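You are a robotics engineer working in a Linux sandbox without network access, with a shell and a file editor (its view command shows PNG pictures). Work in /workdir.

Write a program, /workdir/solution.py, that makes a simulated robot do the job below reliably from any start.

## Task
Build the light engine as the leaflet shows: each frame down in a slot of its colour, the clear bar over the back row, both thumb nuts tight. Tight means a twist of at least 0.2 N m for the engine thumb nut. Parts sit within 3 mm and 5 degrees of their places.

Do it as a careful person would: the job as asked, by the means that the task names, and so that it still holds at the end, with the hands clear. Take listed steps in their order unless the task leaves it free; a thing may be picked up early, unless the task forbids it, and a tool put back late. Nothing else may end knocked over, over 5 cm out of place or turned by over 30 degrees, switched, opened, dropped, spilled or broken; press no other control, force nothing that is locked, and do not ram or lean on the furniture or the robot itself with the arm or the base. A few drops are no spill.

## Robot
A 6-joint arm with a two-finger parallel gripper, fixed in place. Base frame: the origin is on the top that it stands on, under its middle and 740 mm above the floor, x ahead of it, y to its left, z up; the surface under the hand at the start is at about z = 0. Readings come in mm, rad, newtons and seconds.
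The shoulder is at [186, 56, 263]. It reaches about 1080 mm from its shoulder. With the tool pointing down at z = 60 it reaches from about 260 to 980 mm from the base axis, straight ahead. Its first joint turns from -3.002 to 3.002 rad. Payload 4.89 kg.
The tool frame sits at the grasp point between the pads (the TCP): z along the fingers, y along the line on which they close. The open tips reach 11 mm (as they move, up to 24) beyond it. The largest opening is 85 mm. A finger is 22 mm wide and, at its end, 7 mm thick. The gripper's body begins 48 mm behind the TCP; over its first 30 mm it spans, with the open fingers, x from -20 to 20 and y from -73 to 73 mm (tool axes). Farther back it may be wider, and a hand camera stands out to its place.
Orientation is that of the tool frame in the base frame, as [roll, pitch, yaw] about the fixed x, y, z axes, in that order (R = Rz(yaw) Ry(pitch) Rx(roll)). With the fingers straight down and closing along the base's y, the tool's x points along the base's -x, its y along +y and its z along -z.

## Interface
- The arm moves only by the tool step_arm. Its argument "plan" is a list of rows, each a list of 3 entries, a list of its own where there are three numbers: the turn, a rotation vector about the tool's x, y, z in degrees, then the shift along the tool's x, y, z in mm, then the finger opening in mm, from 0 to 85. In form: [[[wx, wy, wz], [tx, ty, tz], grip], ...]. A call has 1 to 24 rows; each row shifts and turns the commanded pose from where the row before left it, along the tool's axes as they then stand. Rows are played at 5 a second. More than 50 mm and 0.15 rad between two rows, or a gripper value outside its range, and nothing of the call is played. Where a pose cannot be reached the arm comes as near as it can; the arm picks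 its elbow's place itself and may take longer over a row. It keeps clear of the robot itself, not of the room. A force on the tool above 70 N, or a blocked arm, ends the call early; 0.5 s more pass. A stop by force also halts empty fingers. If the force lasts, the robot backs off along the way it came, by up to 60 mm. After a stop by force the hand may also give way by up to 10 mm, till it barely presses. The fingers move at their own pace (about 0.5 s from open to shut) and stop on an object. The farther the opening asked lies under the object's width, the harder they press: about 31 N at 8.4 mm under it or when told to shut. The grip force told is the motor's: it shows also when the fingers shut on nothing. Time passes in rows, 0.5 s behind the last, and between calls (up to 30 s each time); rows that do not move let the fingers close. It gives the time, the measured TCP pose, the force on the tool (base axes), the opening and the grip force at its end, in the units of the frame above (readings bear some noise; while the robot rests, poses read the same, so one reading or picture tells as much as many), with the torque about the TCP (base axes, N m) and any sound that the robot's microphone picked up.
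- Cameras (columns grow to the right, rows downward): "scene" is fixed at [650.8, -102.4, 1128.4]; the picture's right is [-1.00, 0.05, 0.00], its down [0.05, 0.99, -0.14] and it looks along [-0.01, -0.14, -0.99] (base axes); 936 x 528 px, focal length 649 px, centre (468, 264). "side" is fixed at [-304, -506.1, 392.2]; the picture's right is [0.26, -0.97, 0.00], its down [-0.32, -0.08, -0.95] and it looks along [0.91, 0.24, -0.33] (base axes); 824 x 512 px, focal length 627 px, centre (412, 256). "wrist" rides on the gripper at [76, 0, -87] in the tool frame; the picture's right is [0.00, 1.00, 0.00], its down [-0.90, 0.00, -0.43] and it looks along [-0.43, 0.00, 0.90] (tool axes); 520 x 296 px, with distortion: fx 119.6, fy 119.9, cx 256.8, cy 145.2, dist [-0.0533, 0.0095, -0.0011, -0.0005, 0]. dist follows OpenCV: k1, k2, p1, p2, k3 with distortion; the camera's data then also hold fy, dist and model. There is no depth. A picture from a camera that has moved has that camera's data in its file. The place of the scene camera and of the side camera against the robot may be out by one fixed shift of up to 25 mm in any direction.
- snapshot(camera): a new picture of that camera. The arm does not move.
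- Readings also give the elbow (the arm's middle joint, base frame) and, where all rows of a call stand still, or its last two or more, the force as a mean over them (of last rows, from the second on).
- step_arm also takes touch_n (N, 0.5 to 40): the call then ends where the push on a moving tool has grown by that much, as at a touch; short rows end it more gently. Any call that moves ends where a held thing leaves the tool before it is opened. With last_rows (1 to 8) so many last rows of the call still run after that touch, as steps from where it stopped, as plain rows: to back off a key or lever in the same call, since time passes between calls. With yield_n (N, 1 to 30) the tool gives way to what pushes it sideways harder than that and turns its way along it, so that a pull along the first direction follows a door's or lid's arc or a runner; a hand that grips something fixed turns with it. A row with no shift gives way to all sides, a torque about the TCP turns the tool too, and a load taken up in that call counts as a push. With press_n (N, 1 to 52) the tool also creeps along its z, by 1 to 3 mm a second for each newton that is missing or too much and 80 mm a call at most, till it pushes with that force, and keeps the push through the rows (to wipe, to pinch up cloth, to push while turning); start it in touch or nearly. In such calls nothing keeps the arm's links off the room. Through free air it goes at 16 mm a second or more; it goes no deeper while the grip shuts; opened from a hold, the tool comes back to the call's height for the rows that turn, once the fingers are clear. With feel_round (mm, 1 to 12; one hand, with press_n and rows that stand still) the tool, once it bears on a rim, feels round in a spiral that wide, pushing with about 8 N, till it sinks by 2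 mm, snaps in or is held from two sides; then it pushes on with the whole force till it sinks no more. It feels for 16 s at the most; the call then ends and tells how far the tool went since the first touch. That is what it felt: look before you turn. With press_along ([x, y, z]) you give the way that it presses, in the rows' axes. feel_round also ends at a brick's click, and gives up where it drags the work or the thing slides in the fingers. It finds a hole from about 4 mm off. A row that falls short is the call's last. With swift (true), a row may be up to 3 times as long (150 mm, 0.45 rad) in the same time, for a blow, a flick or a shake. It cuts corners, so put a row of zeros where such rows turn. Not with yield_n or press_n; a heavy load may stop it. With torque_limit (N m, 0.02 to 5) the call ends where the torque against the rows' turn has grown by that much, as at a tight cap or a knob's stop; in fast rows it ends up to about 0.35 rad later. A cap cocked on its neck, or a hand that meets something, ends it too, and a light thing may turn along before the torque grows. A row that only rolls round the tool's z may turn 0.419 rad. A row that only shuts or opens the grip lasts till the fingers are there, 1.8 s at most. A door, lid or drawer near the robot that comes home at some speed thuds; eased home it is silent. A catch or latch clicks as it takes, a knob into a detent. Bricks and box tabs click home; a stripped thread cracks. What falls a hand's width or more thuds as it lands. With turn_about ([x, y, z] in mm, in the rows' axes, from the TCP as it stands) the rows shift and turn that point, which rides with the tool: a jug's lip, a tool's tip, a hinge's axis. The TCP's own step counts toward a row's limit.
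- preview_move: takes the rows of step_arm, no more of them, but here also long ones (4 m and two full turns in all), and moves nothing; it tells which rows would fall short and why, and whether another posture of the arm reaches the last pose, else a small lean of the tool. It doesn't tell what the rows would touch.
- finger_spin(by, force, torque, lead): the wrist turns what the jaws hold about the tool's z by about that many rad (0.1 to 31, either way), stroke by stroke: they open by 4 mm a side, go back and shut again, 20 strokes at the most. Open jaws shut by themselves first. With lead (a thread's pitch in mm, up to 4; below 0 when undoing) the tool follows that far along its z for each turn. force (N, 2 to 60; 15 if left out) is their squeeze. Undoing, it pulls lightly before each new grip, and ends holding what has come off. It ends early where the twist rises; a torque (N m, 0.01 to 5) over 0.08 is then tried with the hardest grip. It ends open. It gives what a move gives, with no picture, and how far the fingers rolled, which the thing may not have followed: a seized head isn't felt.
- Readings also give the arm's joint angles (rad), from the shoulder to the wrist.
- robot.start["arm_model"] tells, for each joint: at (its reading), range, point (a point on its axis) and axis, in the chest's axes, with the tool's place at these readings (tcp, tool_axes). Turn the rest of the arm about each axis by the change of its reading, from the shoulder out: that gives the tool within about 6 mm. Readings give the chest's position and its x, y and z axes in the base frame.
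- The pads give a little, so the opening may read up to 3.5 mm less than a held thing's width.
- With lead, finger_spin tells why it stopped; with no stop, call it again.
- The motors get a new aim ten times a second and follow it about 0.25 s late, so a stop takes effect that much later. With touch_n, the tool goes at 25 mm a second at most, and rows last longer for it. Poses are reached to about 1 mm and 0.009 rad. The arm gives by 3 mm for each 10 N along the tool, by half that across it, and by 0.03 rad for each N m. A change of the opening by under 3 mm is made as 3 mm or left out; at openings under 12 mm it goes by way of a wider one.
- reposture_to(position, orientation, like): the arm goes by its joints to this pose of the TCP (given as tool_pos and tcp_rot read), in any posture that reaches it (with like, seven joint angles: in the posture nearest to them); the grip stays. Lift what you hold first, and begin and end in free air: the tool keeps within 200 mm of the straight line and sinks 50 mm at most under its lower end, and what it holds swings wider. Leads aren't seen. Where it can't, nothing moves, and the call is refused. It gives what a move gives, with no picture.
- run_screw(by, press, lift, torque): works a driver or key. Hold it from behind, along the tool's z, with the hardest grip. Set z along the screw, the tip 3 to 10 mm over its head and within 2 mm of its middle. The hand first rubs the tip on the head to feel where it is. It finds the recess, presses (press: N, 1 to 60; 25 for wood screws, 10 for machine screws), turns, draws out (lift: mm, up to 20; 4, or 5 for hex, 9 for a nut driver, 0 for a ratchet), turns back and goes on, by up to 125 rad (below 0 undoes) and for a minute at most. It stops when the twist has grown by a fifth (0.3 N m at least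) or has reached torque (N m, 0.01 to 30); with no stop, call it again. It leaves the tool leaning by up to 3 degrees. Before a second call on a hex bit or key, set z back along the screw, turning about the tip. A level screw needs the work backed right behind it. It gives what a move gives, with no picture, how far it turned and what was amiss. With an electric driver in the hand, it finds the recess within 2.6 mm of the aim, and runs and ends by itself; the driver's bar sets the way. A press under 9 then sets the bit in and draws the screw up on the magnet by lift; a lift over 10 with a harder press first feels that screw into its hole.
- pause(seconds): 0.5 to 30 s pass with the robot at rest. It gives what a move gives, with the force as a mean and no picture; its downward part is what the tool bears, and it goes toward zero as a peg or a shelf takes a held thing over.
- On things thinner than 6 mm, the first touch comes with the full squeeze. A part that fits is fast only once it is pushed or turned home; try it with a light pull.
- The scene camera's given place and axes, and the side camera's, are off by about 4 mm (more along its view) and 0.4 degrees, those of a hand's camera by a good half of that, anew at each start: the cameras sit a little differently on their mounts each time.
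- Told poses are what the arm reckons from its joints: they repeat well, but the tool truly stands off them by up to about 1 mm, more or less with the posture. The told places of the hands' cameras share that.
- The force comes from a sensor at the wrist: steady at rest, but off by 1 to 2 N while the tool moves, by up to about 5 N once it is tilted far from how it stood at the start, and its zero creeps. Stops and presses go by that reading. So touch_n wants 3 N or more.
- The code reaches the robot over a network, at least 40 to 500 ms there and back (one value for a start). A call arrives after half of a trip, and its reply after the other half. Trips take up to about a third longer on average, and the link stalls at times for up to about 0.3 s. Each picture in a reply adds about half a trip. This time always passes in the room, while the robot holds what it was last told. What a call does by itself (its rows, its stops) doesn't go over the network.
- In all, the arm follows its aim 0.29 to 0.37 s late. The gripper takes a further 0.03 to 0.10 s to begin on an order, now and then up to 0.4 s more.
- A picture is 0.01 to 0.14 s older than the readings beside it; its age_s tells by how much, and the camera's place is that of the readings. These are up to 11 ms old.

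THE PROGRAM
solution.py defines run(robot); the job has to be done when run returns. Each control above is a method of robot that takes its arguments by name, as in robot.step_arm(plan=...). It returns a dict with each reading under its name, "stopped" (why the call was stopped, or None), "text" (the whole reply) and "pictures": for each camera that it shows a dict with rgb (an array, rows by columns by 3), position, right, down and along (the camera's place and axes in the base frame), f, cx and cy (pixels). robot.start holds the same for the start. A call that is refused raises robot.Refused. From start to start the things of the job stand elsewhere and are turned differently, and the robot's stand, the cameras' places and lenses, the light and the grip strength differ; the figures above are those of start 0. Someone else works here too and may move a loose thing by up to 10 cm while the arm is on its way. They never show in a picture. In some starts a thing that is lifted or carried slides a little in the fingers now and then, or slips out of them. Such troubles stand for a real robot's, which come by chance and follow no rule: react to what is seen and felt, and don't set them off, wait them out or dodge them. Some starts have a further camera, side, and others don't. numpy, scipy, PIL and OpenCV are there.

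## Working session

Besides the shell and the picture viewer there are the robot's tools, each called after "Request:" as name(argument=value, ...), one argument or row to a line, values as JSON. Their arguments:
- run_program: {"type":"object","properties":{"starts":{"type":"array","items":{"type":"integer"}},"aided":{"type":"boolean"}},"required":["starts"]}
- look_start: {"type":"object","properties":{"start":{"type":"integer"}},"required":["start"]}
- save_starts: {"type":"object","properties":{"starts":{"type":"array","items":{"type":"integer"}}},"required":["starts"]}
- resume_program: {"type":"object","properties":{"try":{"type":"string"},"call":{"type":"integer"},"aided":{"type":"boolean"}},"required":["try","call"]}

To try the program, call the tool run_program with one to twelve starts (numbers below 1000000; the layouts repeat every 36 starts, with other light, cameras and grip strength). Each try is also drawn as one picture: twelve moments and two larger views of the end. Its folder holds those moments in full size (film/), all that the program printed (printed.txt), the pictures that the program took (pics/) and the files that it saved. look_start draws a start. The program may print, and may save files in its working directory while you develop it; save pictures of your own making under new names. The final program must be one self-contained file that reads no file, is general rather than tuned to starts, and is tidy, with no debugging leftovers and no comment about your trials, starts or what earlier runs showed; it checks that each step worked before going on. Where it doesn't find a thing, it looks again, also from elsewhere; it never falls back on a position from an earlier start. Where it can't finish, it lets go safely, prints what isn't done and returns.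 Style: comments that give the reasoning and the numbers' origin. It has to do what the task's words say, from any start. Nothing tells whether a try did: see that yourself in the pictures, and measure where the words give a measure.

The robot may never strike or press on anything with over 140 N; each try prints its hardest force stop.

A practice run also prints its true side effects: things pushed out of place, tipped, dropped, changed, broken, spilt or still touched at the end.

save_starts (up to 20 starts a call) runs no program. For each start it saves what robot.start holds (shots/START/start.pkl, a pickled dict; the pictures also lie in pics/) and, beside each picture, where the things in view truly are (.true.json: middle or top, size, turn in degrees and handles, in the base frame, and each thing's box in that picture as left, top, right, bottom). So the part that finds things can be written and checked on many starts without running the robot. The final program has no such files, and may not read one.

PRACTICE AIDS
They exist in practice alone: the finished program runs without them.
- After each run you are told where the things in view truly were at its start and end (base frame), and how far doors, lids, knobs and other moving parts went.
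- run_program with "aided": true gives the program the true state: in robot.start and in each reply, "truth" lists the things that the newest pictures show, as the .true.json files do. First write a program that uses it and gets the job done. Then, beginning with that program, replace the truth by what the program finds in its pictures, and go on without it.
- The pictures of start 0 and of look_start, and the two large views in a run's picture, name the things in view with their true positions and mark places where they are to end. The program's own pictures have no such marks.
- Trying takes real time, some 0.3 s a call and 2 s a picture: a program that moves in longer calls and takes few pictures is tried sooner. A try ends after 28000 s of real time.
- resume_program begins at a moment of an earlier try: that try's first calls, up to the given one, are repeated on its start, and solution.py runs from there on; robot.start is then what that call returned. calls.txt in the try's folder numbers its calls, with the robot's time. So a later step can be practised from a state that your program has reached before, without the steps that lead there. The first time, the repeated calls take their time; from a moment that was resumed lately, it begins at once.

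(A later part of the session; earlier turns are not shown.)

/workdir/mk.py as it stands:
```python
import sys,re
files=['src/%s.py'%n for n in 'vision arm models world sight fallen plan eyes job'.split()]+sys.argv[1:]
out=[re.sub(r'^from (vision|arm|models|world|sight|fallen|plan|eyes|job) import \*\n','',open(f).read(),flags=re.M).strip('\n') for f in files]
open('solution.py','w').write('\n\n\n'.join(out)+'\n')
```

```bash
cd /workdir && cat src/plan.py; cat src/fallen.py
```

```text
from world import *
from arm import *

# ---------------------------------------------------------------------------------------------
# Choosing grips and routes.
# ---------------------------------------------------------------------------------------------

CRUISE = 60.0    # everything that moves keeps this height on its way: no loose part stands taller than 56 mm
LIFT = 45.0      # a part is drawn straight up by this much, out of any pocket and past its neighbours
ROOM = 10.0      # what the arm's links keep free round them, where they can
STEEPEST = 68.0  # degrees that the hand can lean before its wrist comes too near the table
UP = pose((0, 0, LIFT))


class Grips:
    """Every way to hold a kind of part: the tool's pose G in the part's frame, the width between the
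    pads and a cost."""

    def __init__(self, kind):
        rows = []
        for pinch in kind.pinches:
            weight = apply(inv(pinch.T), kind.centre)[[0, 2]]
            for turn in np.radians(np.arange(0, 360, 7.5)):
                axes = np.array([[np.cos(turn), np.sin(turn)], [np.sin(turn), -np.cos(turn)]])
                (a, b), (a0, b0) = axes @ pinch.bear.T, axes @ weight
                sides, depths = a0 + np.arange(-24, 25, 3.0), b.min() + np.r_[3.5:7.5, 7.5:38:2]

                def under_pad(points, value=1.0):
                    a, b = axes @ points.T
                    return ((np.abs(a - sides[:, None]) < 11) * value) @ ((b < depths[:, None]) & (b > depths[:, None] - 37.5)).T

                area = under_pad(pinch.bear)
                mid_a, mid_b = (under_pad(pinch.bear, c) / np.maximum(area, 1) for c in (a, b))
                # A good hold is large, lies in the middle of the pad and near the part's own middle.
                cost = (pinch.cost + 3 * np.maximum(1 - area / pinch.area, 0) + 0.05 * np.abs(mid_a - sides[:, None])
                        + 0.03 * np.abs(mid_a - a0) + 0.01 * np.abs(mid_b - b0))
                usable = area > np.minimum(0.3 * pinch.area, 45)
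                if pinch.spare is not None:
                    usable &= under_pad(pinch.spare) == 0
                frame = pinch.T @ pose(R=rot([0, np.pi - turn, 0]))
                for i, j in zip(*np.nonzero(usable & (cost < cost.min() + 3.2))):
                    G = frame @ pose((-sides[i], 0, depths[j] - tip(pinch.width)))
                    rows += [(G @ S, pinch.width, cost[i, j]) for S in HALF_TURN]
        self.G, self.width, self.cost = (np.array(column) for column in zip(*rows))
        self.own = Boxes([(pose(), kind.solids)])
        # Grips of one width that agree to about 8 mm and 20 degrees make a family.
        traits = np.c_[np.round(3 * self.G[:, :3, 2]), np.round(self.G[:, :3, 3] / 8), self.width].astype(int)
        self.family = np.unique(traits, axis=0, return_inverse=True)[1].ravel()

    def widest(self, g):
        """By how much the jaws can open from a grip with no other piece of the part in the hand's way; 0 if not at all."""
        def is_clear(slack):
            return self.own.gaps(hand_boxes(self.width[g] + slack, self.width[g] + 2), self.G[g], 3).min() > 0.3
        return max(itertools.takewhile(is_clear, (6, 10, 14)), default=0)


@functools.lru_cache(None)
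def grips_of(kind):
    return Grips(kind)


@functools.lru_cache(None)
def hand_boxes(opening, shut=None):
    return Boxes([(pose(), hand_shape(opening, shut))])


def tilt_of(T):
    """Degrees between the fingers and straight down."""
    return np.degrees(np.arccos(np.clip(-T[..., 2, 2], -1, 1)))


def lean_cost(tilt):
    return 0.025 * tilt + 0.0004 * tilt ** 2


@functools.lru_cache(None)
def hand_points(width):
    """Points on the hand as it comes down round a part of that width, denser on the pads."""
    solids = hand_shape(width + 6, width)
    return np.concatenate([apply(s.T, (HULL if k < 2 else CORNERS) * s.half) for k, s in enumerate(solids)])


class Stance:
    """The hand round a part: tool pose, the opening with which it comes and goes, and a cost."""

    def __init__(self, T, opening, cost):
        self.T, self.opening, self.cost = T, opening, cost
        self.clear = None    # the pose from which it comes in a straight line, and to which it goes back


class Move:
    """One transfer: the grip G and its width, where it is taken and where it is let go."""

    def __init__(self, G, width, pick, place):
        self.G, self.width, self.pick, self.place = G, width, pick, place
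        self.target = place.T @ inv(G)    # the part's pose at the end
        self.above = None                 # the tool pose from which it is aimed and lowered


class Obstacles(Boxes):
    """All that stands about. The leaflet's prop can't be seen, so for the hand the room behind it counts as filled."""

    def __init__(self, bodies, leaflet):
        super().__init__(bodies + ([] if leaflet is None else [(leaflet, leaflet_shape(260))]))
        self.seen = Boxes(bodies)


class Planner:
    def __init__(self, world, kin):
        self.world, self.kin = world, kin
        self.start_afresh()

    def start_afresh(self, room=ROOM):
        self.barred = []    # tool poses that the robot has declined or where the hand met something
        self.room = room

    def obstacles(self, but=()):
        return Obstacles(self.world.bodies(but), self.world.leaflet.T)

    def arm_is_clear(self, T, obstacles):
        """The links beyond the shoulder keep off the mast, and their room from the table and from all that stands on it."""
        a, b, radius = (np.array(column) for column in zip(*self.kin.links(T)[3:]))
        X = a + (b - a) * np.linspace(0, 1, 15)[:, None, None]
        room = np.minimum(obstacles.seen.distances(X.reshape(-1, 3)).min(1).reshape(X.shape[:2]), X[..., 2]) - self.room
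        return bool(np.all(np.minimum(room, np.linalg.norm((X - MAST.T[:3, 3])[..., :2], axis=2) - MAST.half[0]) > radius))

    def is_free(self, T, body, obstacles, margin=8.0, floor=CRUISE - 4):
        return (self.kin.reaches(T) and body.heights(T).min() > floor and obstacles.gaps(body, T, margin + 1).min() > margin
                and self.arm_is_clear(T, obstacles))

    def is_open(self, T, obstacles):
        """The arm gets there and LIFT above it, and nothing within 20 mm and 10 degrees is barred."""
        return (self.kin.reaches(T) and self.kin.reaches(lifted(T, LIFT)) and self.arm_is_clear(T, obstacles) and not any(
            np.linalg.norm(T[:3, 3] - B[:3, 3]) < 20 and np.trace(T[:3, :3].T @ B[:3, :3]) > 2.97 for B in self.barred))

    def stance(self, T, width, widest, obstacles, exits=(UP,)):
        """How the hand fits round a part with the tool at T, coming along one of the exits; None if it doesn't."""
        best = None
        for slack in range(6, widest + 1, 4):
            jaws = hand_boxes(width + slack, width)
            # The table's height is known better than the places of the things on it.
            gap = min(obstacles.gaps(jaws, T, 6).min(), 2 * jaws.heights(T).min() + 0.5)
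            if gap < 1.5:
                break
            cost = 0.06 * (6 - min(gap, 6)) ** 2 + 0.01 * (14 - slack) ** 2
            if best is None or cost < best.cost:
                best = Stance(T, width + slack, cost)
        if best is None or not self.is_open(T, obstacles):
            return None
        best.cost += lean_cost(tilt_of(T))
        ways = (E for E in exits if self.kin.reaches(E @ T) and self.gap_along(E, T, hand_boxes(best.opening), obstacles) > 1.5)
        best.clear = next((E @ T for E in ways), None)
        return None if best.clear is None else best

    def gap_along(self, E, T, body, obstacles):
        """The least gap that a body keeps as it is shifted from T by E, and then lifted on."""
        way = [pose(f * E[:3, 3]) @ T for f in (0.2, 0.45, 0.7, 1)] + [lifted(E @ T, 35)]
        return min(obstacles.gaps(body, P, 3).min() for P in way)

    def exits(self, part, obstacles):
        """The shifts by which a part is best drawn from where it lies: straight up, unless it would catch on something."""
        slants = [UP] + [pose(rot_z(yaw) @ (aside, 0, LIFT)) for aside in (20, 45) for yaw in range(0, 360, 45)]
        gaps = np.minimum([self.gap_along(E, part.T, grips_of(part.kind).own, obstacles) for E in slants], 0.6)
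        return [slants[k] for k in np.argsort(-gaps, kind='stable')[:5] if gaps[k] > gaps.max() - 1]

    def stances(self, poses, now, *how):
        """Up to three stances among tool poses, tried in the order of how little the wrist has to roll."""
        roll = self.kin.to_wrist(now)[5]
        poses = sorted(poses, key=lambda T: abs(self.kin.to_wrist(T)[5] - roll) + lean_cost(tilt_of(T)))
        tries = (self.stance(T, *how) for T in poses[:16])
        return list(itertools.islice(filter(None, tries), 3))

    def sift(self, part, poses, steepest, among=True):
        """A quick test of the grips for each pose of a part, against the heights of what stands round
        it: the cost of the hand's lean, or infinity where the hand can't come down."""
        grips, poses = grips_of(part.kind), np.array([T @ S for T in poses for S in part.kind.turns])
        poses = poses[np.unique(np.round(poses, 3) + 0.0, axis=0, return_index=True)[1]]
        lo, hi = poses[:, :2, 3].min(0) - 170, poses[:, :2, 3].max(0) + 170
        top = skyline(self.world.bodies([part]), np.dstack(np.meshgrid(*map(np.arange, lo, hi, (2, 2)), indexing='ij')))
        costs = np.full((len(poses), len(grips.G)), np.inf)
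        for row, T in zip(costs, poses):
            tilts = np.degrees(np.arccos(np.clip(-grips.G[:, :3, 2] @ T[2, :3], -1, 1)))
            for width in set(grips.width):
                chosen = np.flatnonzero((tilts < steepest) & (grips.width == width) & among)
                tools = T @ grips.G[chosen]
                X = hand_points(width) @ tools[:, :3, :3].transpose(0, 2, 1) + tools[:, None, :3, 3]
                i, j = np.moveaxis(np.clip((X[..., :2] - lo) / 2 + 0.5, 0, np.array(top.shape) - 1).astype(int), -1, 0)
                chosen = chosen[np.all(X[..., 2] > top[i, j] + 0.5, axis=1)]
                row[chosen] = lean_cost(tilts[chosen])
        return poses, costs

    def transfer(self, part, goals, now, steepest):
        """The best Move that takes a part from where it lies to one of the goal poses, where the hand
        may lean by `steepest` degrees; None if there is none."""
        grips, obstacles = grips_of(part.kind), self.obstacles([part])
        starts, ups = self.sift(part, [part.T], STEEPEST)
        ends, downs = self.sift(part, goals, steepest, np.isfinite(ups).any(0))
        bound = grips.cost + ups.min(0) + downs.min(0)
        best, least, budget, known, exits = None, np.inf, 800, {}, self.exits(part, obstacles)
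        misses = np.zeros(grips.family.max() + 1)

        def is_open(T):
            """Remembered for like poses, since many grips differ by a few mm only."""
            key = np.round(T[:3] * (20, 20, 20, 1 / 15)).astype(int).tobytes()
            if key not in known:
                known[key] = self.is_open(T, obstacles)
            return known[key]

        for g in np.argsort(bound):
            if bound[g] >= least - 0.02 or budget <= 0:
                break
            # Where the hand has no room for a few of a family, the time is better spent on other families.
            if misses[grips.family[g]] >= 6:
                continue
            G, width = grips.G[g], grips.width[g]
            picks = list(filter(is_open, starts[np.isfinite(ups[:, g])] @ G))
            places = picks and list(filter(is_open, ends[np.isfinite(downs[:, g])] @ G))
            if places:
                budget -= 1 if best is None else 6
                widest = grips.widest(g)
                picks = self.stances(picks, now, width, widest, obstacles, exits)
                places = picks and self.stances(places, picks[0].T, width, widest, obstacles)
            misses[grips.family[g]] += not places
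            for pick, place in itertools.product(picks, places):
                rolls = [self.kin.to_wrist(T)[5] for T in (now, pick.T, place.T)]
                cost = grips.cost[g] + pick.cost + place.cost + 0.02 * np.abs(np.diff(rolls)).sum()
                if cost < least:
                    best, least = Move(inv(part.T) @ pick.T, width, pick, place), cost
        return best

    def drag(self, part):
        """How the shut fingers can press on a part and draw it, by 40 mm at most, to where most grips
        have room: the tool's pose on it and the shift. None if there is no way."""
        obstacles, own, middle = self.obstacles([part]), grips_of(part.kind).own, part.middle()[:2]

        def gap(shift):
            return obstacles.gaps(own, pose(shift) @ lifted(part.T, 2), 1).min()

        def grips_with_room(shift):
            return np.isfinite(self.sift(part, [pose(shift) @ part.T], STEEPEST)[1]).sum()

        rays = ([rot_z(yaw) @ (d, 0, 0) for d in range(4, 41, 4)] for yaw in range(0, 360, 20))
        least = gap((0, 0, 0)) - 1
        shifts = [shift for ray in rays for shift in list(itertools.takewhile(lambda s: gap(s) > least, ray))[1::4]]
        top = skyline([(part.T, part.solids)], middle[None])[0]
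        tools = [hand((*middle, top + tip(0)), yaw) for yaw in range(0, 360, 30)]
        for shift, T in itertools.product(sorted(shifts, key=grips_with_room, reverse=True), tools):
            if all(self.stance(pose(f * shift) @ T, 0, 6, obstacles) for f in (0, 0.5, 1)):
                return T, shift
        return None

    def lies_free(self, part):
        """A part rests on the table alone: flat on a face, or in any way with nothing near it to lean on."""
        room = self.obstacles([part]).gaps(grips_of(part.kind).own, part.T).min()
        return apply(part.T, part.kind.hull)[:, 2].min() < 2 and (np.abs(part.T[2, :3]).max() > 0.97 or room > 5)

    def free_spots(self, part, near):
        """Places (x, y) on the bare table, well within reach, with most room round them and not far to go."""
        world = self.world
        X = np.dstack(np.meshgrid(*map(np.arange, world.bench.min(0), world.bench.max(0), (30, 30)), [0.0])).reshape(-1, 3)
        out = np.linalg.norm((X - self.kin.base)[:, :2], axis=1)
        X = X[world.on_bench(X, 60) & (out > 400) & (out < 740)]
        room = self.obstacles([part]).distances(X + (0, 0, 15)).min(1)
        cost = (np.linalg.norm(X - near, axis=1) + np.linalg.norm(X - world.engine.T[:3, 3], axis=1)
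                - 15 * np.minimum(room, part.kind.radius + 80))
        spots = []
        for p in X[np.argsort(cost), :2]:
            if len(spots) < 3 and all(np.linalg.norm(p - q) > 120 for q in spots):
                spots.append(p)
        return spots

    def table_poses(self, part, rests):
        """Poses in which a part lies on one of the rests at a free spot, 25 mm or more from all else."""
        obstacles, own, spots = self.obstacles([part]), grips_of(part.kind).own, self.free_spots(part, part.middle())
        poses = [part.kind.lying(rot_z(yaw) @ R, *p) for p in spots for R in rests for yaw in range(0, 360, 45)]
        return [T for T in poses if obstacles.gaps(own, T, 26).min() > 25]

    def half_way(self, part):
        """The poses on a part's other steady faces from which the arm can set it upright in one move."""
        grips, obstacles, found = grips_of(part.kind), self.obstacles([part]), []
        poses, uprights = self.table_poses(part, [R for R in RESTS[1:] if part.kind.is_steady(R)]), self.table_poses(part, RESTS[:1])
        if poses and uprights:
            down = self.sift(part, uprights[:1], STEEPEST)[1].min(0)
            for T, up in zip(*self.sift(part, poses, STEEPEST, np.isfinite(down))):
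                cost = grips.cost + up + down
                if any(np.isfinite(cost[g]) and self.is_open(T @ grips.G[g], obstacles) for g in np.argsort(cost)[:6]):
                    found.append(T)
        return found

    def raised(self, T, body, height, pull=0):
        """T lifted until the body's lowest point has that height, and drawn towards the middle of the
        arm's range (560 mm out) by `pull`, or by as much more as brings it within reach."""
        T = lifted(T, max(0.0, height - body.heights(T).min()))
        out = np.r_[(T[:3, 3] - self.kin.base)[:2], 0]
        far = np.linalg.norm(out)
        tries = (pose(out / far * np.clip(560 - far, -d, d)) @ T for d in range(pull, 260, 10))
        return next((P for P in tries if self.kin.reaches(P)), T)

    def route(self, A, B, body, obstacles):
        """The corners of the lowest clear way from A to B: up, across and down. None if there is none."""
        def is_clear(P, Q, *limits):
            return all(self.is_free(T, body, obstacles, *limits) for T in self.kin.way(P, Q, 12, 0.08))

        if is_clear(A, B):
            return [B]
        for height, pull in sorted(itertools.product(CRUISE + np.arange(0, 330, 15), (0, 50, 100)), key=lambda t: t[0] + 1.4 * t[1]):
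            a, b = self.raised(A, body, height, pull), self.raised(B, body, height, pull)
            if self.is_free(a, body, obstacles) and is_clear(a, b) and is_clear(A, a, 0.5, 0) and is_clear(b, B, 0.5, 0):
                return [a, b, B]
        return None
from sight import *

# ---------------------------------------------------------------------------------------------
# Finding a part that has fallen: it may lie any way up, and on or against anything.
# ---------------------------------------------------------------------------------------------

@functools.lru_cache(None)
def points_of(kind):
    """A few hundred points that fill a part evenly, from its middle."""
    points, gap = [], min(kind.radius / 4, 14)
    for s, _ in telling(kind.solids):
        axes = [np.linspace(-1, 1, int(2 * h / gap + 1.5) + 1) for h in s.half]
        X = np.stack(np.meshgrid(*axes), -1).reshape(-1, 3)
        if s.round:
            X[:, :2] /= np.maximum(np.hypot(X[:, 0], X[:, 1]), 1)[:, None]
        points.append(apply(s.T, X * s.half))
    return np.concatenate(points) - kind.centre


class Volume:
    """The marks that several views give for a kind of part, summed at a grid of points over the table."""

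    def __init__(self, kind, views, bodies, lo, hi, step):
        self.kind, self.step = kind, step
        axes = [np.arange(a, b, step) for a, b in zip((*lo, step / 2), (*hi, 100))]
        self.X = np.stack(np.meshgrid(*axes, indexing='ij'), -1)
        self.top = skyline(bodies, self.X[:, :, 0, :2])
        rows = self.X.reshape(len(self.X), -1, 3)
        self.marks, self.seen = np.zeros((2,) + self.X.shape[:3], np.float32)
        for view in views:
            evidence = Evidence(view, bodies, anywhere=True)
            marks = np.max([evidence.marks(paint) for paint in {name for _, name in telling(kind.solids)}], 0)
            if step > 4:
                marks = cv2.dilate(marks, np.ones((3, 3), np.uint8))    # a thin part mustn't slip through a coarse grid
            clear = apply(inv(view.T), rows)[..., 2] < sample(view, rows, evidence.depth) + step
            self.marks += (clear * sample(view, rows, marks)).reshape(self.marks.shape)
            self.seen += (clear * sample(view, rows, evidence.counts)).reshape(self.marks.shape)

    def peaks(self, near):
        """The points round which the views agree best that there is such a part, best first."""
        height = self.X[..., 2] - cv2.dilate(self.top, np.ones((3, 3), np.uint8))[..., None]
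        agreed = np.maximum(self.marks / (self.seen + 0.5) - 0.35, 0) * (height < 45)
        size = min(self.kind.radius, 40) / 2 / self.step
        score = blur(agreed.sum(2).astype(np.float32), size)
        score /= 1 + (np.linalg.norm(self.X[:, :, 0, :2] - near[:2], axis=2) / 200) ** 2
        tops = np.argwhere((score == cv2.dilate(score, np.ones((9, 9), np.uint8))) & (score > 0.01))
        return [np.r_[self.X[i, j, 0, :2], min(self.top[i, j], 30) + 10] for i, j in sorted(tops, key=lambda t: -score[tuple(t)])]

    def landings(self, turns, count):
        """Lets the part down at every place of the grid, in each of the turns; gives the poses that
        cover most marks, no two alike."""
        points, (nx, ny, nz) = points_of(self.kind), self.marks.shape
        rim = int(self.kind.radius / self.step) + 2
        places = (np.arange(rim, nx - rim)[:, None] * ny + np.arange(rim, ny - rim)).ravel()
        # The grid is coarse, so a wall counts only from one step in.
        top, marks = cv2.erode(self.top, np.ones((3, 3), np.uint8)).ravel(), self.marks.reshape(-1, nz)
        found, poses = [], []
        for R in turns:
            d = points @ R.T
            cells = places[:, None] + np.round(d[:, :2] / self.step).astype(int) @ (ny, 1)
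            z = (top[cells] - d[:, 2]).max(1)
            score = marks[cells, np.clip((z[:, None] + d[:, 2]) / self.step, 0, nz - 1).astype(int)].mean(1)
            k = np.argmax(score)
            found.append((score[k], pose((*self.X[:, :, 0].reshape(-1, 3)[places[k], :2], z[k]), R) @ pose(-self.kind.centre)))
        for _, T in sorted(found, key=lambda f: -f[0]):
            if len(poses) < count and all(self.kind.apart(T, P) > self.kind.radius / 3 for P in poses):
                poses.append(T)
        return poses


def twins(kind, T):
    """The poses in which a part fills nearly the same room as at T, but lies another way round."""
    hull = points_of(kind) + kind.centre
    middle, size = (hull.min(0) + hull.max(0)) / 2, np.ptp(hull, axis=0)
    found = [T]
    for R in Rotation.create_group('O').as_matrix():
        P = T @ pose(middle, R) @ pose(-middle)
        if np.abs(np.abs(R) @ size - size).max() < 6.5 and all(kind.apart(P, Q) > 3 for Q in found):
            found.append(P)
    return found[1:]


def rested(kind, T, others):
    """T moved up or down to rest on what lies under it. What rises over a point by more than 4 mm stands beside it."""
    X = apply(T, points_of(kind) + kind.centre)
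    sunk = skyline(others, X[:, :2]) - X[:, 2]
    lowest = X[:, 2] < X[:, 2].min() + 2
    return lifted(T, sunk[(sunk < 0) | (lowest & (sunk < 4))].max(initial=-X[:, 2].min()))


def locate(kind, views, others, point, places):
    """The pose of a fallen part near a point, from close views. `places` are poses that it may have
    dropped into, such as pockets."""
    reach, step = 1.7 * kind.radius + 8, max(2.0, kind.radius / 30)
    volume = Volume(kind, views, others, point[:2] - reach, point[:2] + reach, step)
    level, free, guided = (6, 6, 0, 0, 0, 12), (6, 6, 3, 12, 12, 12), (1, 1, 1, 0, 0, 1)

    def settled(T, spread, softs):
        if spread is not guided:
            T = rested(kind, kind.tipped(T) if spread is level else T, others)
        return fit(views, others, kind.solids, T, spread, pose(apply(T, kind.centre)), softs)[0], spread

    def ranked(tries):
        # Leaning has three more ways to suit the pictures than lying level, so it has to suit them clearly better.
        # So has a frame on its head, which is rare and from above looks much like an upright one.
        loss = misfit(views, others, kind.solids, [T for T, _ in tries] + [None])[:, 0]
        odds = [(0.88 if spread is free else 1) * (0.91 if kind.name in FRAME_COLOURS and T[2, 2] < -0.97 else 1)
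                for T, spread in tries]
        return [tries[k] for k in np.argsort((loss[:-1] - loss[-1]) * odds)]

    # The bar is too long to tumble in a fall: it stays about level, but may roll onto its edge.
    tumbles, yaws, dice = kind.name != 'bar', np.arange(0, 360, min(10, 250 / kind.radius)), np.random.default_rng(0)
    flats = (volume.landings([rot_z(yaw) @ R for R in RESTS for yaw in yaws], 5) if tumbles else
             [T for R in RESTS[:2] for T in volume.landings([rot_z(yaw) @ R for yaw in yaws], 2)])
    turns = (Rotation.random(2500, dice).as_matrix() if tumbles else
             [T[:3, :3] @ rot(lean) for T in flats for lean in dice.normal(0, (0.4, 0.15, 0.1), (500, 3))])
    tries = [(T, level) for T in flats] + [(T, free) for T in flats[:2] + volume.landings(turns, 7 if tumbles else 4)]
    tries += [(T, guided) for T in places if np.linalg.norm((apply(T, kind.centre) - point)[:2]) < 45]
    tries = ranked([settled(T, spread, (3, 2, 2, 1)) for T, spread in tries])[:3]
    tries += [(P, spread) for T, spread in tries[:2] if tumbles for P in twins(kind, T)]
    tries = ranked([settled(T, spread, (2, 1, 0.5, 0)) for T, spread in tries])
    T, spread = tries[0]
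    if spread is free:
        # A lean of a few degrees may be none at all.
        square = kind.turned_up(T, max((R[2] for R in RESTS), key=lambda axis: axis @ T[2, :3]))
        T, spread = ranked([settled(T, free, (0.5, 0, 0)), settled(square, level, (1, 0.5, 0))])[0]
    return max((T @ S for S in kind.turns), key=lambda P: round(P[2, 2], 2))
```

```bash
cd /workdir && ls runs/033_start43 runs/033_start43/pics | head -20; ls runs/033_start43/pics | tail -80 | grep png | tr '\n' ' '; sed -n '470,600p' runs/033_start43/calls.txt | cut -c1-150 | head -70; cat ed.py endv.py; ls
```

```text
runs/033_start43:
calls.txt
film
film.png
pics
printed.txt
solution.py

runs/033_start43/pics:
000_scene.json
000_scene.png
000_side.json
000_side.png
000_wrist.json
000_wrist.png
001_scene.json
001_scene.png
004_wrist.json
004_wrist.png
008_wrist.json
636_wrist.png 645_wrist.png 649_wrist.png 652_wrist.png 659_wrist.png 668_wrist.png 671_wrist.png 674_wrist.png 681_wrist.png 690_wrist.png 694_wrist.png 697_wrist.png 703_wrist.png 712_wrist.png 715_wrist.png 718_wrist.png 724_wrist.png 733_wrist.png 738_wrist.png 741_wrist.png 747_wrist.png 756_wrist.png 759_wrist.png 762_wrist.png 769_wrist.png 778_wrist.png 782_wrist.png 785_wrist.png 791_wrist.png 800_wrist.png 803_wrist.png 806_wrist.png 812_wrist.png 821_wrist.png 824_wrist.png 827_wrist.png 834_wrist.png 843_wrist.png 847_wrist.png 850_wrist.png 470 653.0 s step_arm
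471 653.0 s snapshot
472 680.8 s preview_move
473 680.9 s preview_move
474 681.8 s step_arm
475 681.9 s preview_move
476 684.1 s step_arm
477 684.2 s snapshot
478 685.4 s preview_move
479 685.4 s preview_move
480 685.5 s preview_move
481 686.4 s step_arm
482 689.2 s step_arm
483 690.9 s step_arm
484 691.1 s preview_move
485 692.4 s step_arm
486 692.5 s snapshot
487 692.8 s preview_move
488 696.7 s step_arm
489 696.8 s snapshot
490 697.2 s preview_move
491 701.0 s step_arm
492 701.1 s snapshot
493 730.5 s preview_move
494 730.6 s preview_move
495 731.5 s step_arm
496 731.5 s preview_move
497 733.8 s step_arm
498 733.9 s snapshot
499 734.8 s preview_move
500 734.9 s preview_move
501 734.9 s preview_move
502 735.8 s step_arm
503 738.7 s step_arm
504 740.4 s step_arm
505 740.6 s preview_move
506 741.7 s step_arm
507 741.7 s snapshot
508 742.1 s preview_move
509 747.6 s step_arm
510 749.1 s step_arm
511 749.1 s snapshot
512 749.5 s preview_move
513 752.6 s step_arm
514 752.6 s snapshot
515 781.2 s preview_move
516 781.3 s preview_move
517 782.2 s step_arm
518 782.4 s preview_move
519 786.2 s step_arm
520 786.3 s snapshot
521 787.5 s preview_move
522 787.6 s preview_move
523 787.6 s preview_move
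524 788.5 s step_arm
525 791.3 s step_arm
526 793.0 s step_arm
527 793.2 s preview_move
528 794.5 s step_arm
529 794.5 s snapshot
530 795.0 s preview_move
531 800.5 s step_arm
532 801.7 s step_arm
533 801.8 s snapshot
534 802.2 s preview_move
535 805.2 s step_arm
536 805.3 s snapshot
537 831.9 s preview_move
538 832.0 s preview_move
539 832.8 s step_arm
def sub(f,a,b,n=1):
    s=open(f).read(); assert a in s,(f,a); open(f,'w').write(s.replace(a,b,n))
import sys,glob,cv2,numpy as np
rows=[]
for d in sorted(glob.glob('runs/%03d_*'%int(sys.argv[1]))):
    fs=sorted(glob.glob(d+'/pics/*wrist*.png'),key=lambda f:int(f.split('/')[-1].split('_')[0]))[-2:]
    ims=[cv2.resize((255*(cv2.imread(f)/255)**0.7).astype(np.uint8)[50:190,115:400],None,fx=2.6,fy=2.6,interpolation=cv2.INTER_CUBIC) for f in fs]
    r=np.hstack(ims);cv2.putText(r,d.split('start')[1],(5,22),0,.8,(0,0,255),2);rows.append(r)
cv2.imwrite('v/a.png',np.vstack(rows))
base_x.py
cal12.pkl
cfg.py
cols.pkl
dev.py
dl.py
drop.py
ds.py
e1.py
e2.py
e3.py
ed.py
endv.py
eng_scene.pkl
ex.py
exs.py
exv.py
f.sh
fit1.pkl
geo.py
inhand.pkl
lay
leaf.py
lg.sh
loc.py
log.txt
mk.py
model0.py
model1.py
model2.py
mont.py
o.txt
o1.txt
o2.txt
obs.pkl
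old
pics
runs
shapefit.py
shots
solution.py
src
start0
sv.py
sz.py
t1.py
t10.py
t11.py
t12.py
t13.py
t14.py
t15.py
t16.py
t17.py
t18.out
t18.py
t19.py
t2.py
t20.py
t21.py
t22.py
t23.py
t24.py
t25.py
t26.py
t27.py
t28.py
t3.py
t30.py
t31.py
t32.py
t33.py
t34.py
t35.py
t36.out
t36.py
t37.py
t38.py
t39.py
t4.py
t40.py
t41.py
t42.py
t43.py
t44.py
t45.py
t46.py
t47.py
t48.py
t49.py
t5.py
t6.py
t7.py
t8.py
t9.py
tt.py
v
x1.py
x10.py
x11.py
x2.py
x3.py
x4.py
x5.py
x6.py
x7.py
x8.py
x9.py
xbase.py
```

```bash
cd /workdir && ls runs/033_start43/pics | grep png | sed 's/_wrist.png/w/; s/_scene.png/s/' | tr '\n' ' ' | tail -c 700; echo; cat mont.py; cat runs/033_start43/pics/536_wrist.json; python3 - <<'E'
import cv2,numpy as np,glob
d='runs/033_start43/pics/'
fs=sorted(glob.glob(d+'*wrist.png'))
n=[int(f.split('/')[-1][:3]) for f in fs]
sel=[f for f,k in zip(fs,n) if 455<=k<=540][:12]
ims=[]
for f in sel:
    im=cv2.resize((255*(cv2.imread(f)/255)**0.8).astype(np.uint8)[30:210,100:420],None,fx=1.6,fy=1.6,interpolation=cv2.INTER_CUBIC);cv2.putText(im,f.split('/')[-1][:3],(5,22),0,.8,(0,0,255),2);ims.append(im)
while len(ims)%3: ims.append(ims[0]*0)
cv2.imwrite('v/a.png',np.vstack([np.hstack(ims[i:i+3]) for i in range(0,len(ims),3)]))
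E
```

```text
000s 000_side.png 000w 001s 004w 008w 012w 017w 021w 024w 029w 032w 039w 053w 060w 067w 081w 088w 095w 110w 117w 124w 136w 146w 153w 165w 172w 178w 191w 198w 204w 217w 224w 230w 241w 247w 254w 266w 272w 278w 290w 297w 303w 315w 321w 327w 340w 346w 353w 364w 372w 378w 390w 397w 403w 416w 422w 428w 441w 447w 453w 466w 472w 476w 480w 486w 497w 507w 510w 514w 517w 524w 533w 536w 539w 546w 555w 559w 562w 569w 578w 582w 585w 592w 601w 604w 607w 615w 623w 626w 629w 636w 645w 649w 652w 659w 668w 671w 674w 681w 690w 694w 697w 703w 712w 715w 718w 724w 733w 738w 741w 747w 756w 759w 762w 769w 778w 782w 785w 791w 800w 803w 806w 812w 821w 824w 827w 834w 843w 847w 850w 
import cv2,sys,numpy as np,os
def mont(files,out,cols=2,scale=1.0,labels=None):
    ims=[cv2.imread(f) if isinstance(f,str) else f for f in files]
    ims=[cv2.resize(i,None,fx=scale,fy=scale,interpolation=cv2.INTER_CUBIC if scale>1 else cv2.INTER_AREA) for i in ims]
    h=max(i.shape[0] for i in ims); w=max(i.shape[1] for i in ims)
    rows=(len(ims)+cols-1)//cols
    M=np.zeros((rows*h,cols*w,3),np.uint8)
    for k,i in enumerate(ims):
        i=i.copy()
        if labels: cv2.putText(i,str(labels[k]),(5,22),0,0.7,(0,0,255),2)
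        M[k//cols*h:k//cols*h+i.shape[0],k%cols*w:k%cols*w+i.shape[1]]=i
    cv2.imwrite(out,M)
{"position": [532.8, -350.2, 288.6], "right": [0.8625, 0.506, 0.002], "down": [0.3835, -0.6563, 0.6498], "along": [0.3302, -0.5597, -0.7601], "f": 119.6, "cx": 256.8, "cy": 145.2, "fy": 119.9, "dist": [-0.0533, 0.0095, -0.0011, -0.0005, 0], "model": "radial", "age_s": 0.05}
```

View /workdir/v/a.png

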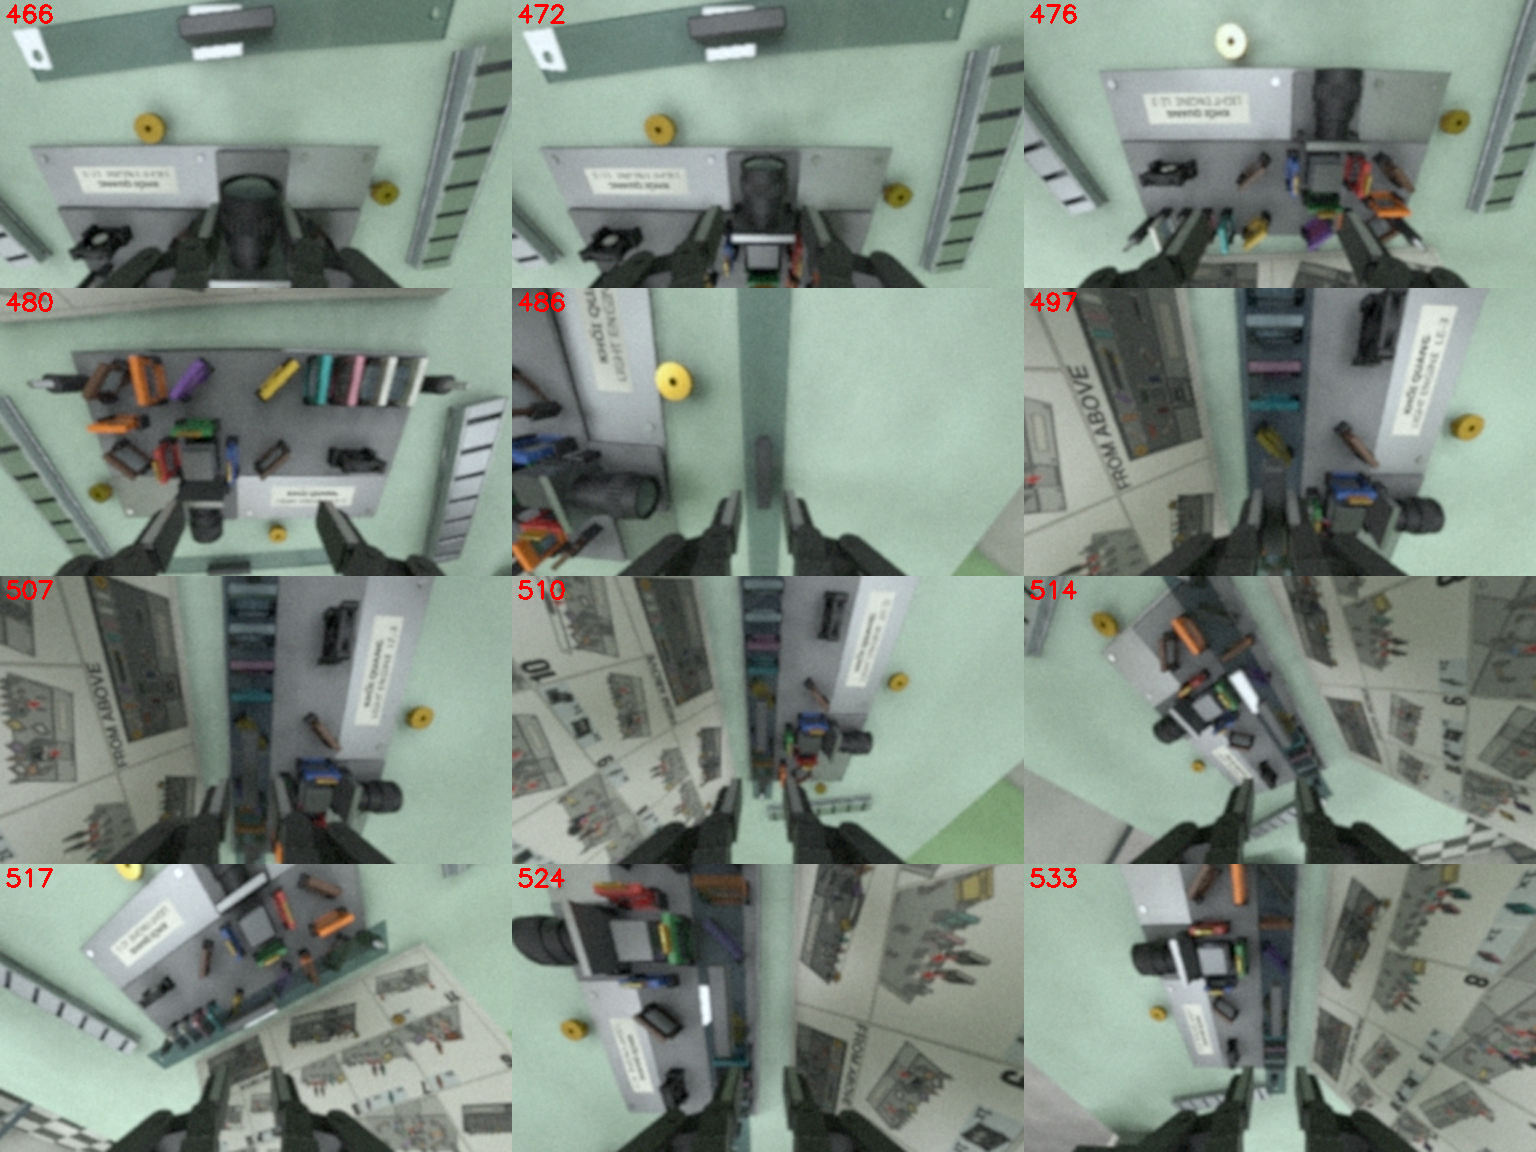

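```bash
cd /workdir && python3 mk.py dev.py && cat t28.py loc.py | head -90; cat src/vision.py
```

```text
import sys,re,glob
# one line per drop: where it was found and what was done
for d in sorted(glob.glob('runs/%03d_*'%int(sys.argv[1]))):
    if len(sys.argv)>2 and d.split('start')[1] not in sys.argv[2:]: continue
    txt=open(d+'/log.txt').read()
    for k,blk in enumerate(re.split(r'^ *> install',txt,flags=re.M)[1:]):
        if 'after_slip' not in blk and 'FAILED' not in blk and blk.count('> advance')<2: continue
        name=re.match(r' <(\w+)',blk).group(1);out=[]
        post=blk[blk.find('after_slip'):] if 'after_slip' in blk else blk
        last=None;pr=None
        for l in post.split('\n'):
            l=l.strip()
            if m:=re.match(r'= presence \((\S+) (\S+) (\S+) y\S+ u(\S+)\) (\S+)',l): pr='(%.0f %.0f %.0f u%.0f)'%tuple(map(float,m.groups()[:4]))
            if l.startswith('< examine'): out.append(pr if 'True' in l else 'x')
            if m:=re.match(r'< choose Move\(w(\d+) \(.*? u(\S+)\) o\d+ -> \(.*? u(\S+)\) o\d+ (\w+)',l): last='w%s:%.0f>%.0f%s'%(m.group(1),180-float(m.group(2)),180-float(m.group(3)),m.group(4)[0])
            if l.startswith('< choose None'): out.append('NONE')
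            if l.startswith('< inspect False'): out.append('!insp')
            if l.startswith('< pick'): out.append(last+('' if 'True' in l else '!pick'))
            if l.startswith('< place False'): out.append('!place')
            if 'fe3' in l: out.append('feel')
            if l.startswith('> unload'): out.append('unload')
            if l.startswith('> after_slip'): out.append('SLIP')
            if l.startswith('< stands_fitted False'): out.append('!fit')
        res=re.search(r'RESULT (\d+) \w+ (\w+)',blk)
        print(d.split('start')[1],res.group(1) if res else k,name,res.group(2) if res else '-',' '.join(out)[:int(__import__('os').environ.get('W',150))])
from ds import *
# loc.py RUN.START:k:i ... : locate again
def again(a):
    r,k,i=a.split(':')[:3];e=[e for e in examines(r) if e['k']==int(k)][int(i)]
    j,vs=views_of(r,e);w=j.world;part=w.parts[e['k']];part.T=None;t=time.time()
    pockets=w.empty_pockets() if part.name in FRAME_COLOURS else []
    seats=[w.engine.T@p.seat for p in w.parts if p.kind is part.kind or {p.name,part.name}<=set(FRAME_COLOURS)]
    T=locate(part.kind,vs,w.bodies(),np.array(e['point']),[P for _,P in pockets]+seats)
    print(a,part.name,e['pose'],e['pres'],'->',P(T),T[2,:3],'%.2f'%presence(vs,w.bodies(),part.solids,T),'%.0fs'%(time.time()-t),flush=True)
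    part.T=T;part.tumbled=True
    return j,vs,part
if __name__=='__main__':
    ims=[];S=int(__import__('os').environ.get('S',380))
    for a in sys.argv[1:]:
        j,vs,part=again(a)
        for v in vs[:2]:
            win=v.window(part.T,part.solids,14);v.rgb=255*(v.rgb/255)**0.7
            im=draw(v,[(part.T,part.solids)],5,win);k=S/max(im.shape[:2]);im=cv2.resize(im,None,fx=k,fy=k,interpolation=cv2.INTER_AREA)
            ims.append(cv2.copyMakeBorder(im,0,S-im.shape[0],0,S-im.shape[1],cv2.BORDER_CONSTANT))
    mont(ims,'v/a.png',4,1)
"""Builds the light engine: the prism, 14 frames, the fan and the lens, then the clear bar and two thumb nuts.

Every thing is modelled by a few boxes and discs. Its pose is found by drawing the model into a camera's
picture and moving it until the two agree. The engine, which is bolted down, also serves to calibrate the
cameras. Each part is then moved by the same cycle: choose a grip that has room at both ends, look from
just above, take it, look at it over its seat, lower it by touch, let go, and look whether it is down.
A part that falls is sought, stood upright on the bare table if need be, and taken again.

Lengths are in mm. Poses are 4 x 4 matrices, in the base frame unless another is named.
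"""
import contextlib
import functools
import itertools

import cv2
import numpy as np
from scipy.optimize import least_squares, linear_sum_assignment
from scipy.spatial import ConvexHull
from scipy.spatial.transform import Rotation


# ---------------------------------------------------------------------------------------------
# Poses and solids.
# ---------------------------------------------------------------------------------------------

def rot(vector):
    return cv2.Rodrigues(np.asarray(vector, float))[0]


def rot_z(degrees):
    return rot([0, 0, np.radians(degrees)])


def pose(p=(0, 0, 0), R=None):
    T = np.eye(4)
    T[:3, 3] = p
    if R is not None:
        T[:3, :3] = R
    return T


def flat(x, y, z=0.0, yaw=0.0):
    """An upright pose, turned by yaw degrees."""
    return pose((x, y, z), rot_z(yaw))


def lifted(T, dz):
    return pose((0, 0, dz)) @ T


def inv(T):
    return pose(-T[:3, :3].T @ T[:3, 3], T[:3, :3].T)


def apply(T, X):
    return np.asarray(X, float) @ T[:3, :3].T + T[:3, 3]


def yaw_of(T):
    return np.degrees(np.arctan2(T[1, 0], T[0, 0]))


def nudged(T, d):
    """T shifted by d[:3] and turned by the rotation vector d[3:], in its own axes."""
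    return T @ pose(d[:3], rot(d[3:]))


def offset(A, B):
    """The nudge that takes A to B."""
    D = inv(A) @ B
    return np.r_[D[:3, 3], Rotation.from_matrix(D[:3, :3]).as_rotvec()]


class Solid:
    """A box, or a disc about its z, with its middle at T."""

    def __init__(self, paint, T, size, round_=False):
        self.paint, self.T, self.half, self.round = paint, T, np.array(size, float) / 2, round_


def box(paint, x, y, z):
    """x, y and z are each (from, to)."""
    lo, hi = np.array([x, y, z], float).T
    return Solid(paint, pose((lo + hi) / 2), np.abs(hi - lo))


def disc(paint, x, y, z, diameter):
    return Solid(paint, pose((x, y, (z[0] + z[1]) / 2)), (diameter, diameter, z[1] - z[0]), True)


def placed(T, solids):
    return [Solid(s.paint, T @ s.T, 2 * s.half, s.round) for s in solids]


# A wide lens bends straight edges, so a box's extent in a picture is taken from the middles of its edges too.
HULL = np.array([[x, y, z] for x in (-1, 0, 1) for y in (-1, 0, 1) for z in (-1, 0, 1)], float)
CORNERS = HULL[np.all(HULL != 0, axis=1)]
RIMS = np.array([[np.cos(a), np.sin(a), z] for a in np.arange(12) * np.pi / 6 for z in (-1, 1)])


def outline(solid):
    """The points whose convex hull is the solid."""
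    return apply(solid.T, (RIMS if solid.round else CORNERS) * solid.half)


# ---------------------------------------------------------------------------------------------
# Drawing models, and comparing the drawing with a picture.
# ---------------------------------------------------------------------------------------------

class View:
    """A picture with its camera's pose T and lens; `valid` weighs its pixels."""
    _rays = {}

    def __init__(self, picture):
        self.rgb = picture['rgb'].astype(np.float32)
        self.h, self.w = self.rgb.shape[:2]
        axes = np.array([picture[k] for k in ('right', 'down', 'along')], float).T
        self.T = pose(picture['position'], Rotation.from_matrix(axes).as_matrix())
        self.f = np.array([picture['f'], picture.get('fy', picture['f'])], float)
        self.c = np.array([picture['cx'], picture['cy']], float)
        self.dist = np.array(picture.get('dist', np.zeros(5)), float)
        self.valid = np.ones((self.h, self.w), np.float32)

    def pixels(self, C):
        """Where points in the camera's frame show. The lens formula is cut off well outside the picture."""
        z = np.maximum(C[..., 2], 1.0)
        x, y = C[..., 0] / z, C[..., 1] / z
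        k1, k2, p1, p2, k3 = self.dist
        r2 = np.minimum(x * x + y * y, 9.0)
        k = 1 + r2 * (k1 + r2 * (k2 + r2 * k3))
        return np.stack([x * k + 2 * p1 * x * y + p2 * (r2 + 2 * x * x),
                         y * k + 2 * p2 * x * y + p1 * (r2 + 2 * y * y)], -1) * self.f + self.c

    def project(self, X):
        return self.pixels(apply(inv(self.T), X))

    def rays(self, fine):
        """The slopes (x / z, y / z) of fine x fine rays through each pixel, found by inverting the lens step by step."""
        key = (self.w, self.h, fine, *self.f, *self.c, *self.dist)
        if key not in View._rays:
            u, v = np.meshgrid((np.arange(self.w * fine) + 0.5) / fine - 0.5,
                               (np.arange(self.h * fine) + 0.5) / fine - 0.5)
            x, y = (u - self.c[0]) / self.f[0], (v - self.c[1]) / self.f[1]
            if self.dist.any():
                for _ in range(25):
                    miss = (np.dstack([u, v]) - self.pixels(np.dstack([x, y, np.ones_like(x)]))) / self.f
                    x, y = x + 0.8 * miss[..., 0], y + 0.8 * miss[..., 1]
            View._rays[key] = (x.astype(np.float32), y.astype(np.float32))
        return View._rays[key]

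    def window(self, T, solids, margin):
        """The pixels (left, top, right, bottom) round a body."""
        X = np.concatenate([apply(T @ s.T, HULL * s.half) for s in solids])
        uv = self.project(X)
        lo = np.clip(np.floor(uv.min(0) - margin), 0, [self.w, self.h]).astype(int)
        hi = np.clip(np.ceil(uv.max(0) + margin + 1), 0, [self.w, self.h]).astype(int)
        return lo[0], lo[1], hi[0], hi[1]


def cast(solid, origin, d):
    """Rays origin + t d in a solid's frame: the t at which they enter it, whether they do, and the axis of that face."""
    hx, hy, hz = solid.half.astype(np.float32)
    with np.errstate(divide='ignore', invalid='ignore'):
        def slab(k, h):
            a, b = (-h - origin[k]) / d[k], (h - origin[k]) / d[k]
            return np.minimum(a, b), np.maximum(a, b)
        z_in, z_out = slab(2, hz)
        if solid.round:
            a = d[0] * d[0] + d[1] * d[1]
            side = origin[0] * d[1] - origin[1] * d[0]
            mid = -(origin[0] * d[0] + origin[1] * d[1]) / a
            reach = np.sqrt(hx * hx * a - side * side) / a
            near, far = np.maximum(mid - reach, z_in), np.minimum(mid + reach, z_out)
            face = np.where(z_in >= near, 2, 0)
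        else:
            (x_in, x_out), (y_in, y_out) = slab(0, hx), slab(1, hy)
            near = np.maximum(np.maximum(x_in, y_in), z_in)
            far = np.minimum(np.minimum(x_out, y_out), z_out)
            face = np.where(z_in >= near, 2, np.where(y_in >= near, 1, 0))
        return near, (near < far) & (near > 0), face


def render(view, bodies, window, fine):
    """Draws bodies, each (pose, solids), with fine x fine rays for each pixel of a window. Gives for each
    ray the number of the face that it meets and its depth, the faces as (body, paint, side), and the rays.
    Where a face is seen through something clear, it counts as a face of that."""
    x0, y0, x1, y1 = window
    rx, ry = (r[y0 * fine:y1 * fine, x0 * fine:x1 * fine] for r in view.rays(fine))
    depth, label = np.full(rx.shape, 1e5, np.float32), np.zeros(rx.shape, np.int32)
    faces, shown, to_camera = {(-1, 'table', 2): 0}, [], inv(view.T)
    for number, (T, solids) in enumerate(bodies):
        if solids:
            poses = to_camera @ T @ np.array([s.T for s in solids])
            hulls = (HULL * np.array([s.half for s in solids])[:, None]) @ poses[:, :3, :3].transpose(0, 2, 1) + poses[:, None, :3, 3]
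            uv = (view.pixels(hulls) + 0.5 - [x0, y0]) * fine
            lo, hi = (np.clip(edge, 0, rx.shape[::-1]).astype(int) for edge in (uv.min(1) - fine, uv.max(1) + fine + 1))
            shown += [(number, solids[k], poses[k], np.s_[lo[k, 1]:hi[k, 1], lo[k, 0]:hi[k, 0]])
                      for k in np.flatnonzero(np.all(lo < hi, axis=1) & (hulls[..., 2].max(1) > 1))]
    for number, s, M, part in sorted(shown, key=lambda item: item[1].paint == 'clear'):
        R = M[:3, :3].astype(np.float32)
        d = [R[0, k] * rx[part] + R[1, k] * ry[part] + R[2, k] for k in range(3)]
        near, hit, side = cast(s, (-M[:3, :3].T @ M[:3, 3]).astype(np.float32), d)
        hit &= near < depth[part]
        if hit.any():
            sides = (0, 0, 2) if s.paint.endswith('.') else (0, 1, 2)
            sides, side = np.unique(label[part][hit], return_inverse=True) if s.paint == 'clear' else (sides, side[hit])
            label[part][hit] = np.array([faces.setdefault((number, s.paint, k), len(faces)) for k in sides])[side]
            np.copyto(depth[part], near, where=hit)
    return label, depth, list(faces), (rx, ry)


def blur(image, sigma):
    return cv2.GaussianBlur(image, (0, 0), sigma, borderType=cv2.BORDER_REPLICATE)


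def smooth(image, cell):
    """A quick, wide blur."""
    h, w = image.shape[:2]
    small = cv2.resize(image, (max(1, w // cell), max(1, h // cell)), interpolation=cv2.INTER_AREA)
    return cv2.resize(blur(small, 1.0), (w, h), interpolation=cv2.INTER_LINEAR)


class Match:
    """How well a drawing of bodies explains a window of a view. Light and colours differ, so each face is
    given the colour that suits the picture best, and only the places of the edges are judged. `soften`
    blurs both sides, so that edges draw each other from farther off; `sharp` is the camera's own blur in pixels."""

    def __init__(self, view, bodies, window, fine=3, soften=0.0, sharp=0.9):
        self.view, self.bodies, self.window, self.fine = view, bodies, window, fine
        x0, y0, x1, y1 = window
        h, w = y1 - y0, x1 - x0
        self.label, self.depth, self.faces, self.rays = render(view, bodies, window, fine)
        self.sigma = float(np.hypot(sharp, soften))
        self.image = view.rgb[y0:y1, x0:x1]
        valid = view.valid[y0:y1, x0:x1]
        if soften:
            self.image, valid = blur(self.image, soften), np.clip(5 * blur(valid, soften) - 4, 0, 1)
        self.cell = (np.arange(h * fine)[:, None] // fine) * w + np.arange(w * fine) // fine
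        n = len(self.faces)
        cover = np.bincount((self.label * (h * w) + self.cell).ravel(), minlength=n * h * w)
        cover = cover.astype(np.float32).reshape(n, h, w) / fine ** 2
        cover = np.array([blur(c, self.sigma) for c in cover])
        A, I = cover.reshape(n, -1), self.image.reshape(-1, 3)
        self.area = A @ valid.ravel()
        # The faces' colours by least squares; the second round discounts highlights and things that aren't modelled.
        weight = valid
        for _ in range(2):
            Aw = A * weight.ravel()
            mean = Aw @ I / (Aw.sum(1)[:, None] + 1e-6)
            self.colours = np.linalg.solve(Aw @ A.T + 0.3 * np.eye(n), Aw @ I + 0.3 * mean).astype(np.float32)
            miss = self.image - (A.T @ self.colours).reshape(h, w, 3)
            weight = valid / (1 + (miss ** 2).sum(2) / 60 ** 2)
        # Shadows make the colour of a large face drift, which is taken from its inside, away from the edges.
        self.shade = {}
        cell = int(4 + 5 * soften)
        for k in np.flatnonzero(self.area > 6 * cell ** 2):
            inner = (cover[k] ** 4 * weight)[..., None]
            self.shade[k] = smooth(inner * miss, cell) / (smooth(inner, cell)[..., None] + 0.02)
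        for k, shade in self.shade.items():
            miss = miss - cover[k][..., None] * shade
        # Grain stays under 15 levels; far larger misses are something else than a misplaced edge, and weigh less.
        self.miss = miss
        self.weight = valid / (1 + blur((miss ** 2).sum(2), 1.0) / 30 ** 2)
        self.loss = float((valid * np.log1p((miss ** 2).sum(2) / 15 ** 2)).sum())

    def pixels_of(self, body):
        return sum(area for area, face in zip(self.area, self.faces) if face[0] == body)

    def slopes(self, body):
        """How the drawing changes with each of the six nudges of a body: an edge moves with the nearer
        of its two faces, and trades one's colour for the other's."""
        h, w = self.weight.shape
        owner, veiled = np.array([f[0] for f in self.faces]), np.array([f[1] == 'clear' for f in self.faces])[self.label]
        M, out = inv(self.view.T) @ self.bodies[body][0], np.zeros((6, 3, h * w), np.float32)
        for axis, (one, two) in enumerate(((np.s_[:, :-1], np.s_[:, 1:]), (np.s_[:-1], np.s_[1:]))):
            edge = (self.label[one] != self.label[two]) & ~(veiled[one] & veiled[two])
            a, b = self.label[one][edge], self.label[two][edge]
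            first = self.depth[one][edge] < self.depth[two][edge]
            front = owner[np.where(first, a, b)]
            z = np.minimum(self.depth[one][edge], self.depth[two][edge])
            C = np.stack([self.rays[0][one][edge] * z, self.rays[1][one][edge] * z, z], 1).astype(float)
            cells = self.cell[one][edge], self.cell[two][edge]
            jump = self.colours[b] - self.colours[a]
            for k, shade in self.shade.items():
                jump += ((b == k) * 1.0 - (a == k))[:, None] * shade.reshape(-1, 3)[cells[0]]
            base = self.view.pixels(C)[:, axis]
            grad = np.stack([self.view.pixels(C + 0.01 * M[:3, k])[:, axis] - base for k in range(3)], 1) / 0.01
            flow = np.c_[grad, np.cross(apply(inv(M), C), grad)] * (front == body)[:, None]
            for k in range(6):
                for c in range(3):
                    value = -flow[:, k] * jump[:, c] / (2 * self.fine)
                    out[k, c] += np.bincount(cells[0], value, h * w) + np.bincount(cells[1], value, h * w)
        return blur(np.ascontiguousarray(out.reshape(18, h, w).transpose(1, 2, 0)), self.sigma).reshape(h, w, 6, 3)

    def normal(self, body=0):
        """The normal equations for the nudge of a body that lessens the miss most."""
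        J = self.slopes(body).transpose(0, 1, 3, 2).reshape(-1, 6).astype(float)
        Jw = J * np.repeat(self.weight.ravel(), 3)[:, None] / 30 ** 2
        return Jw.T @ J, Jw.T @ self.miss.ravel()
```

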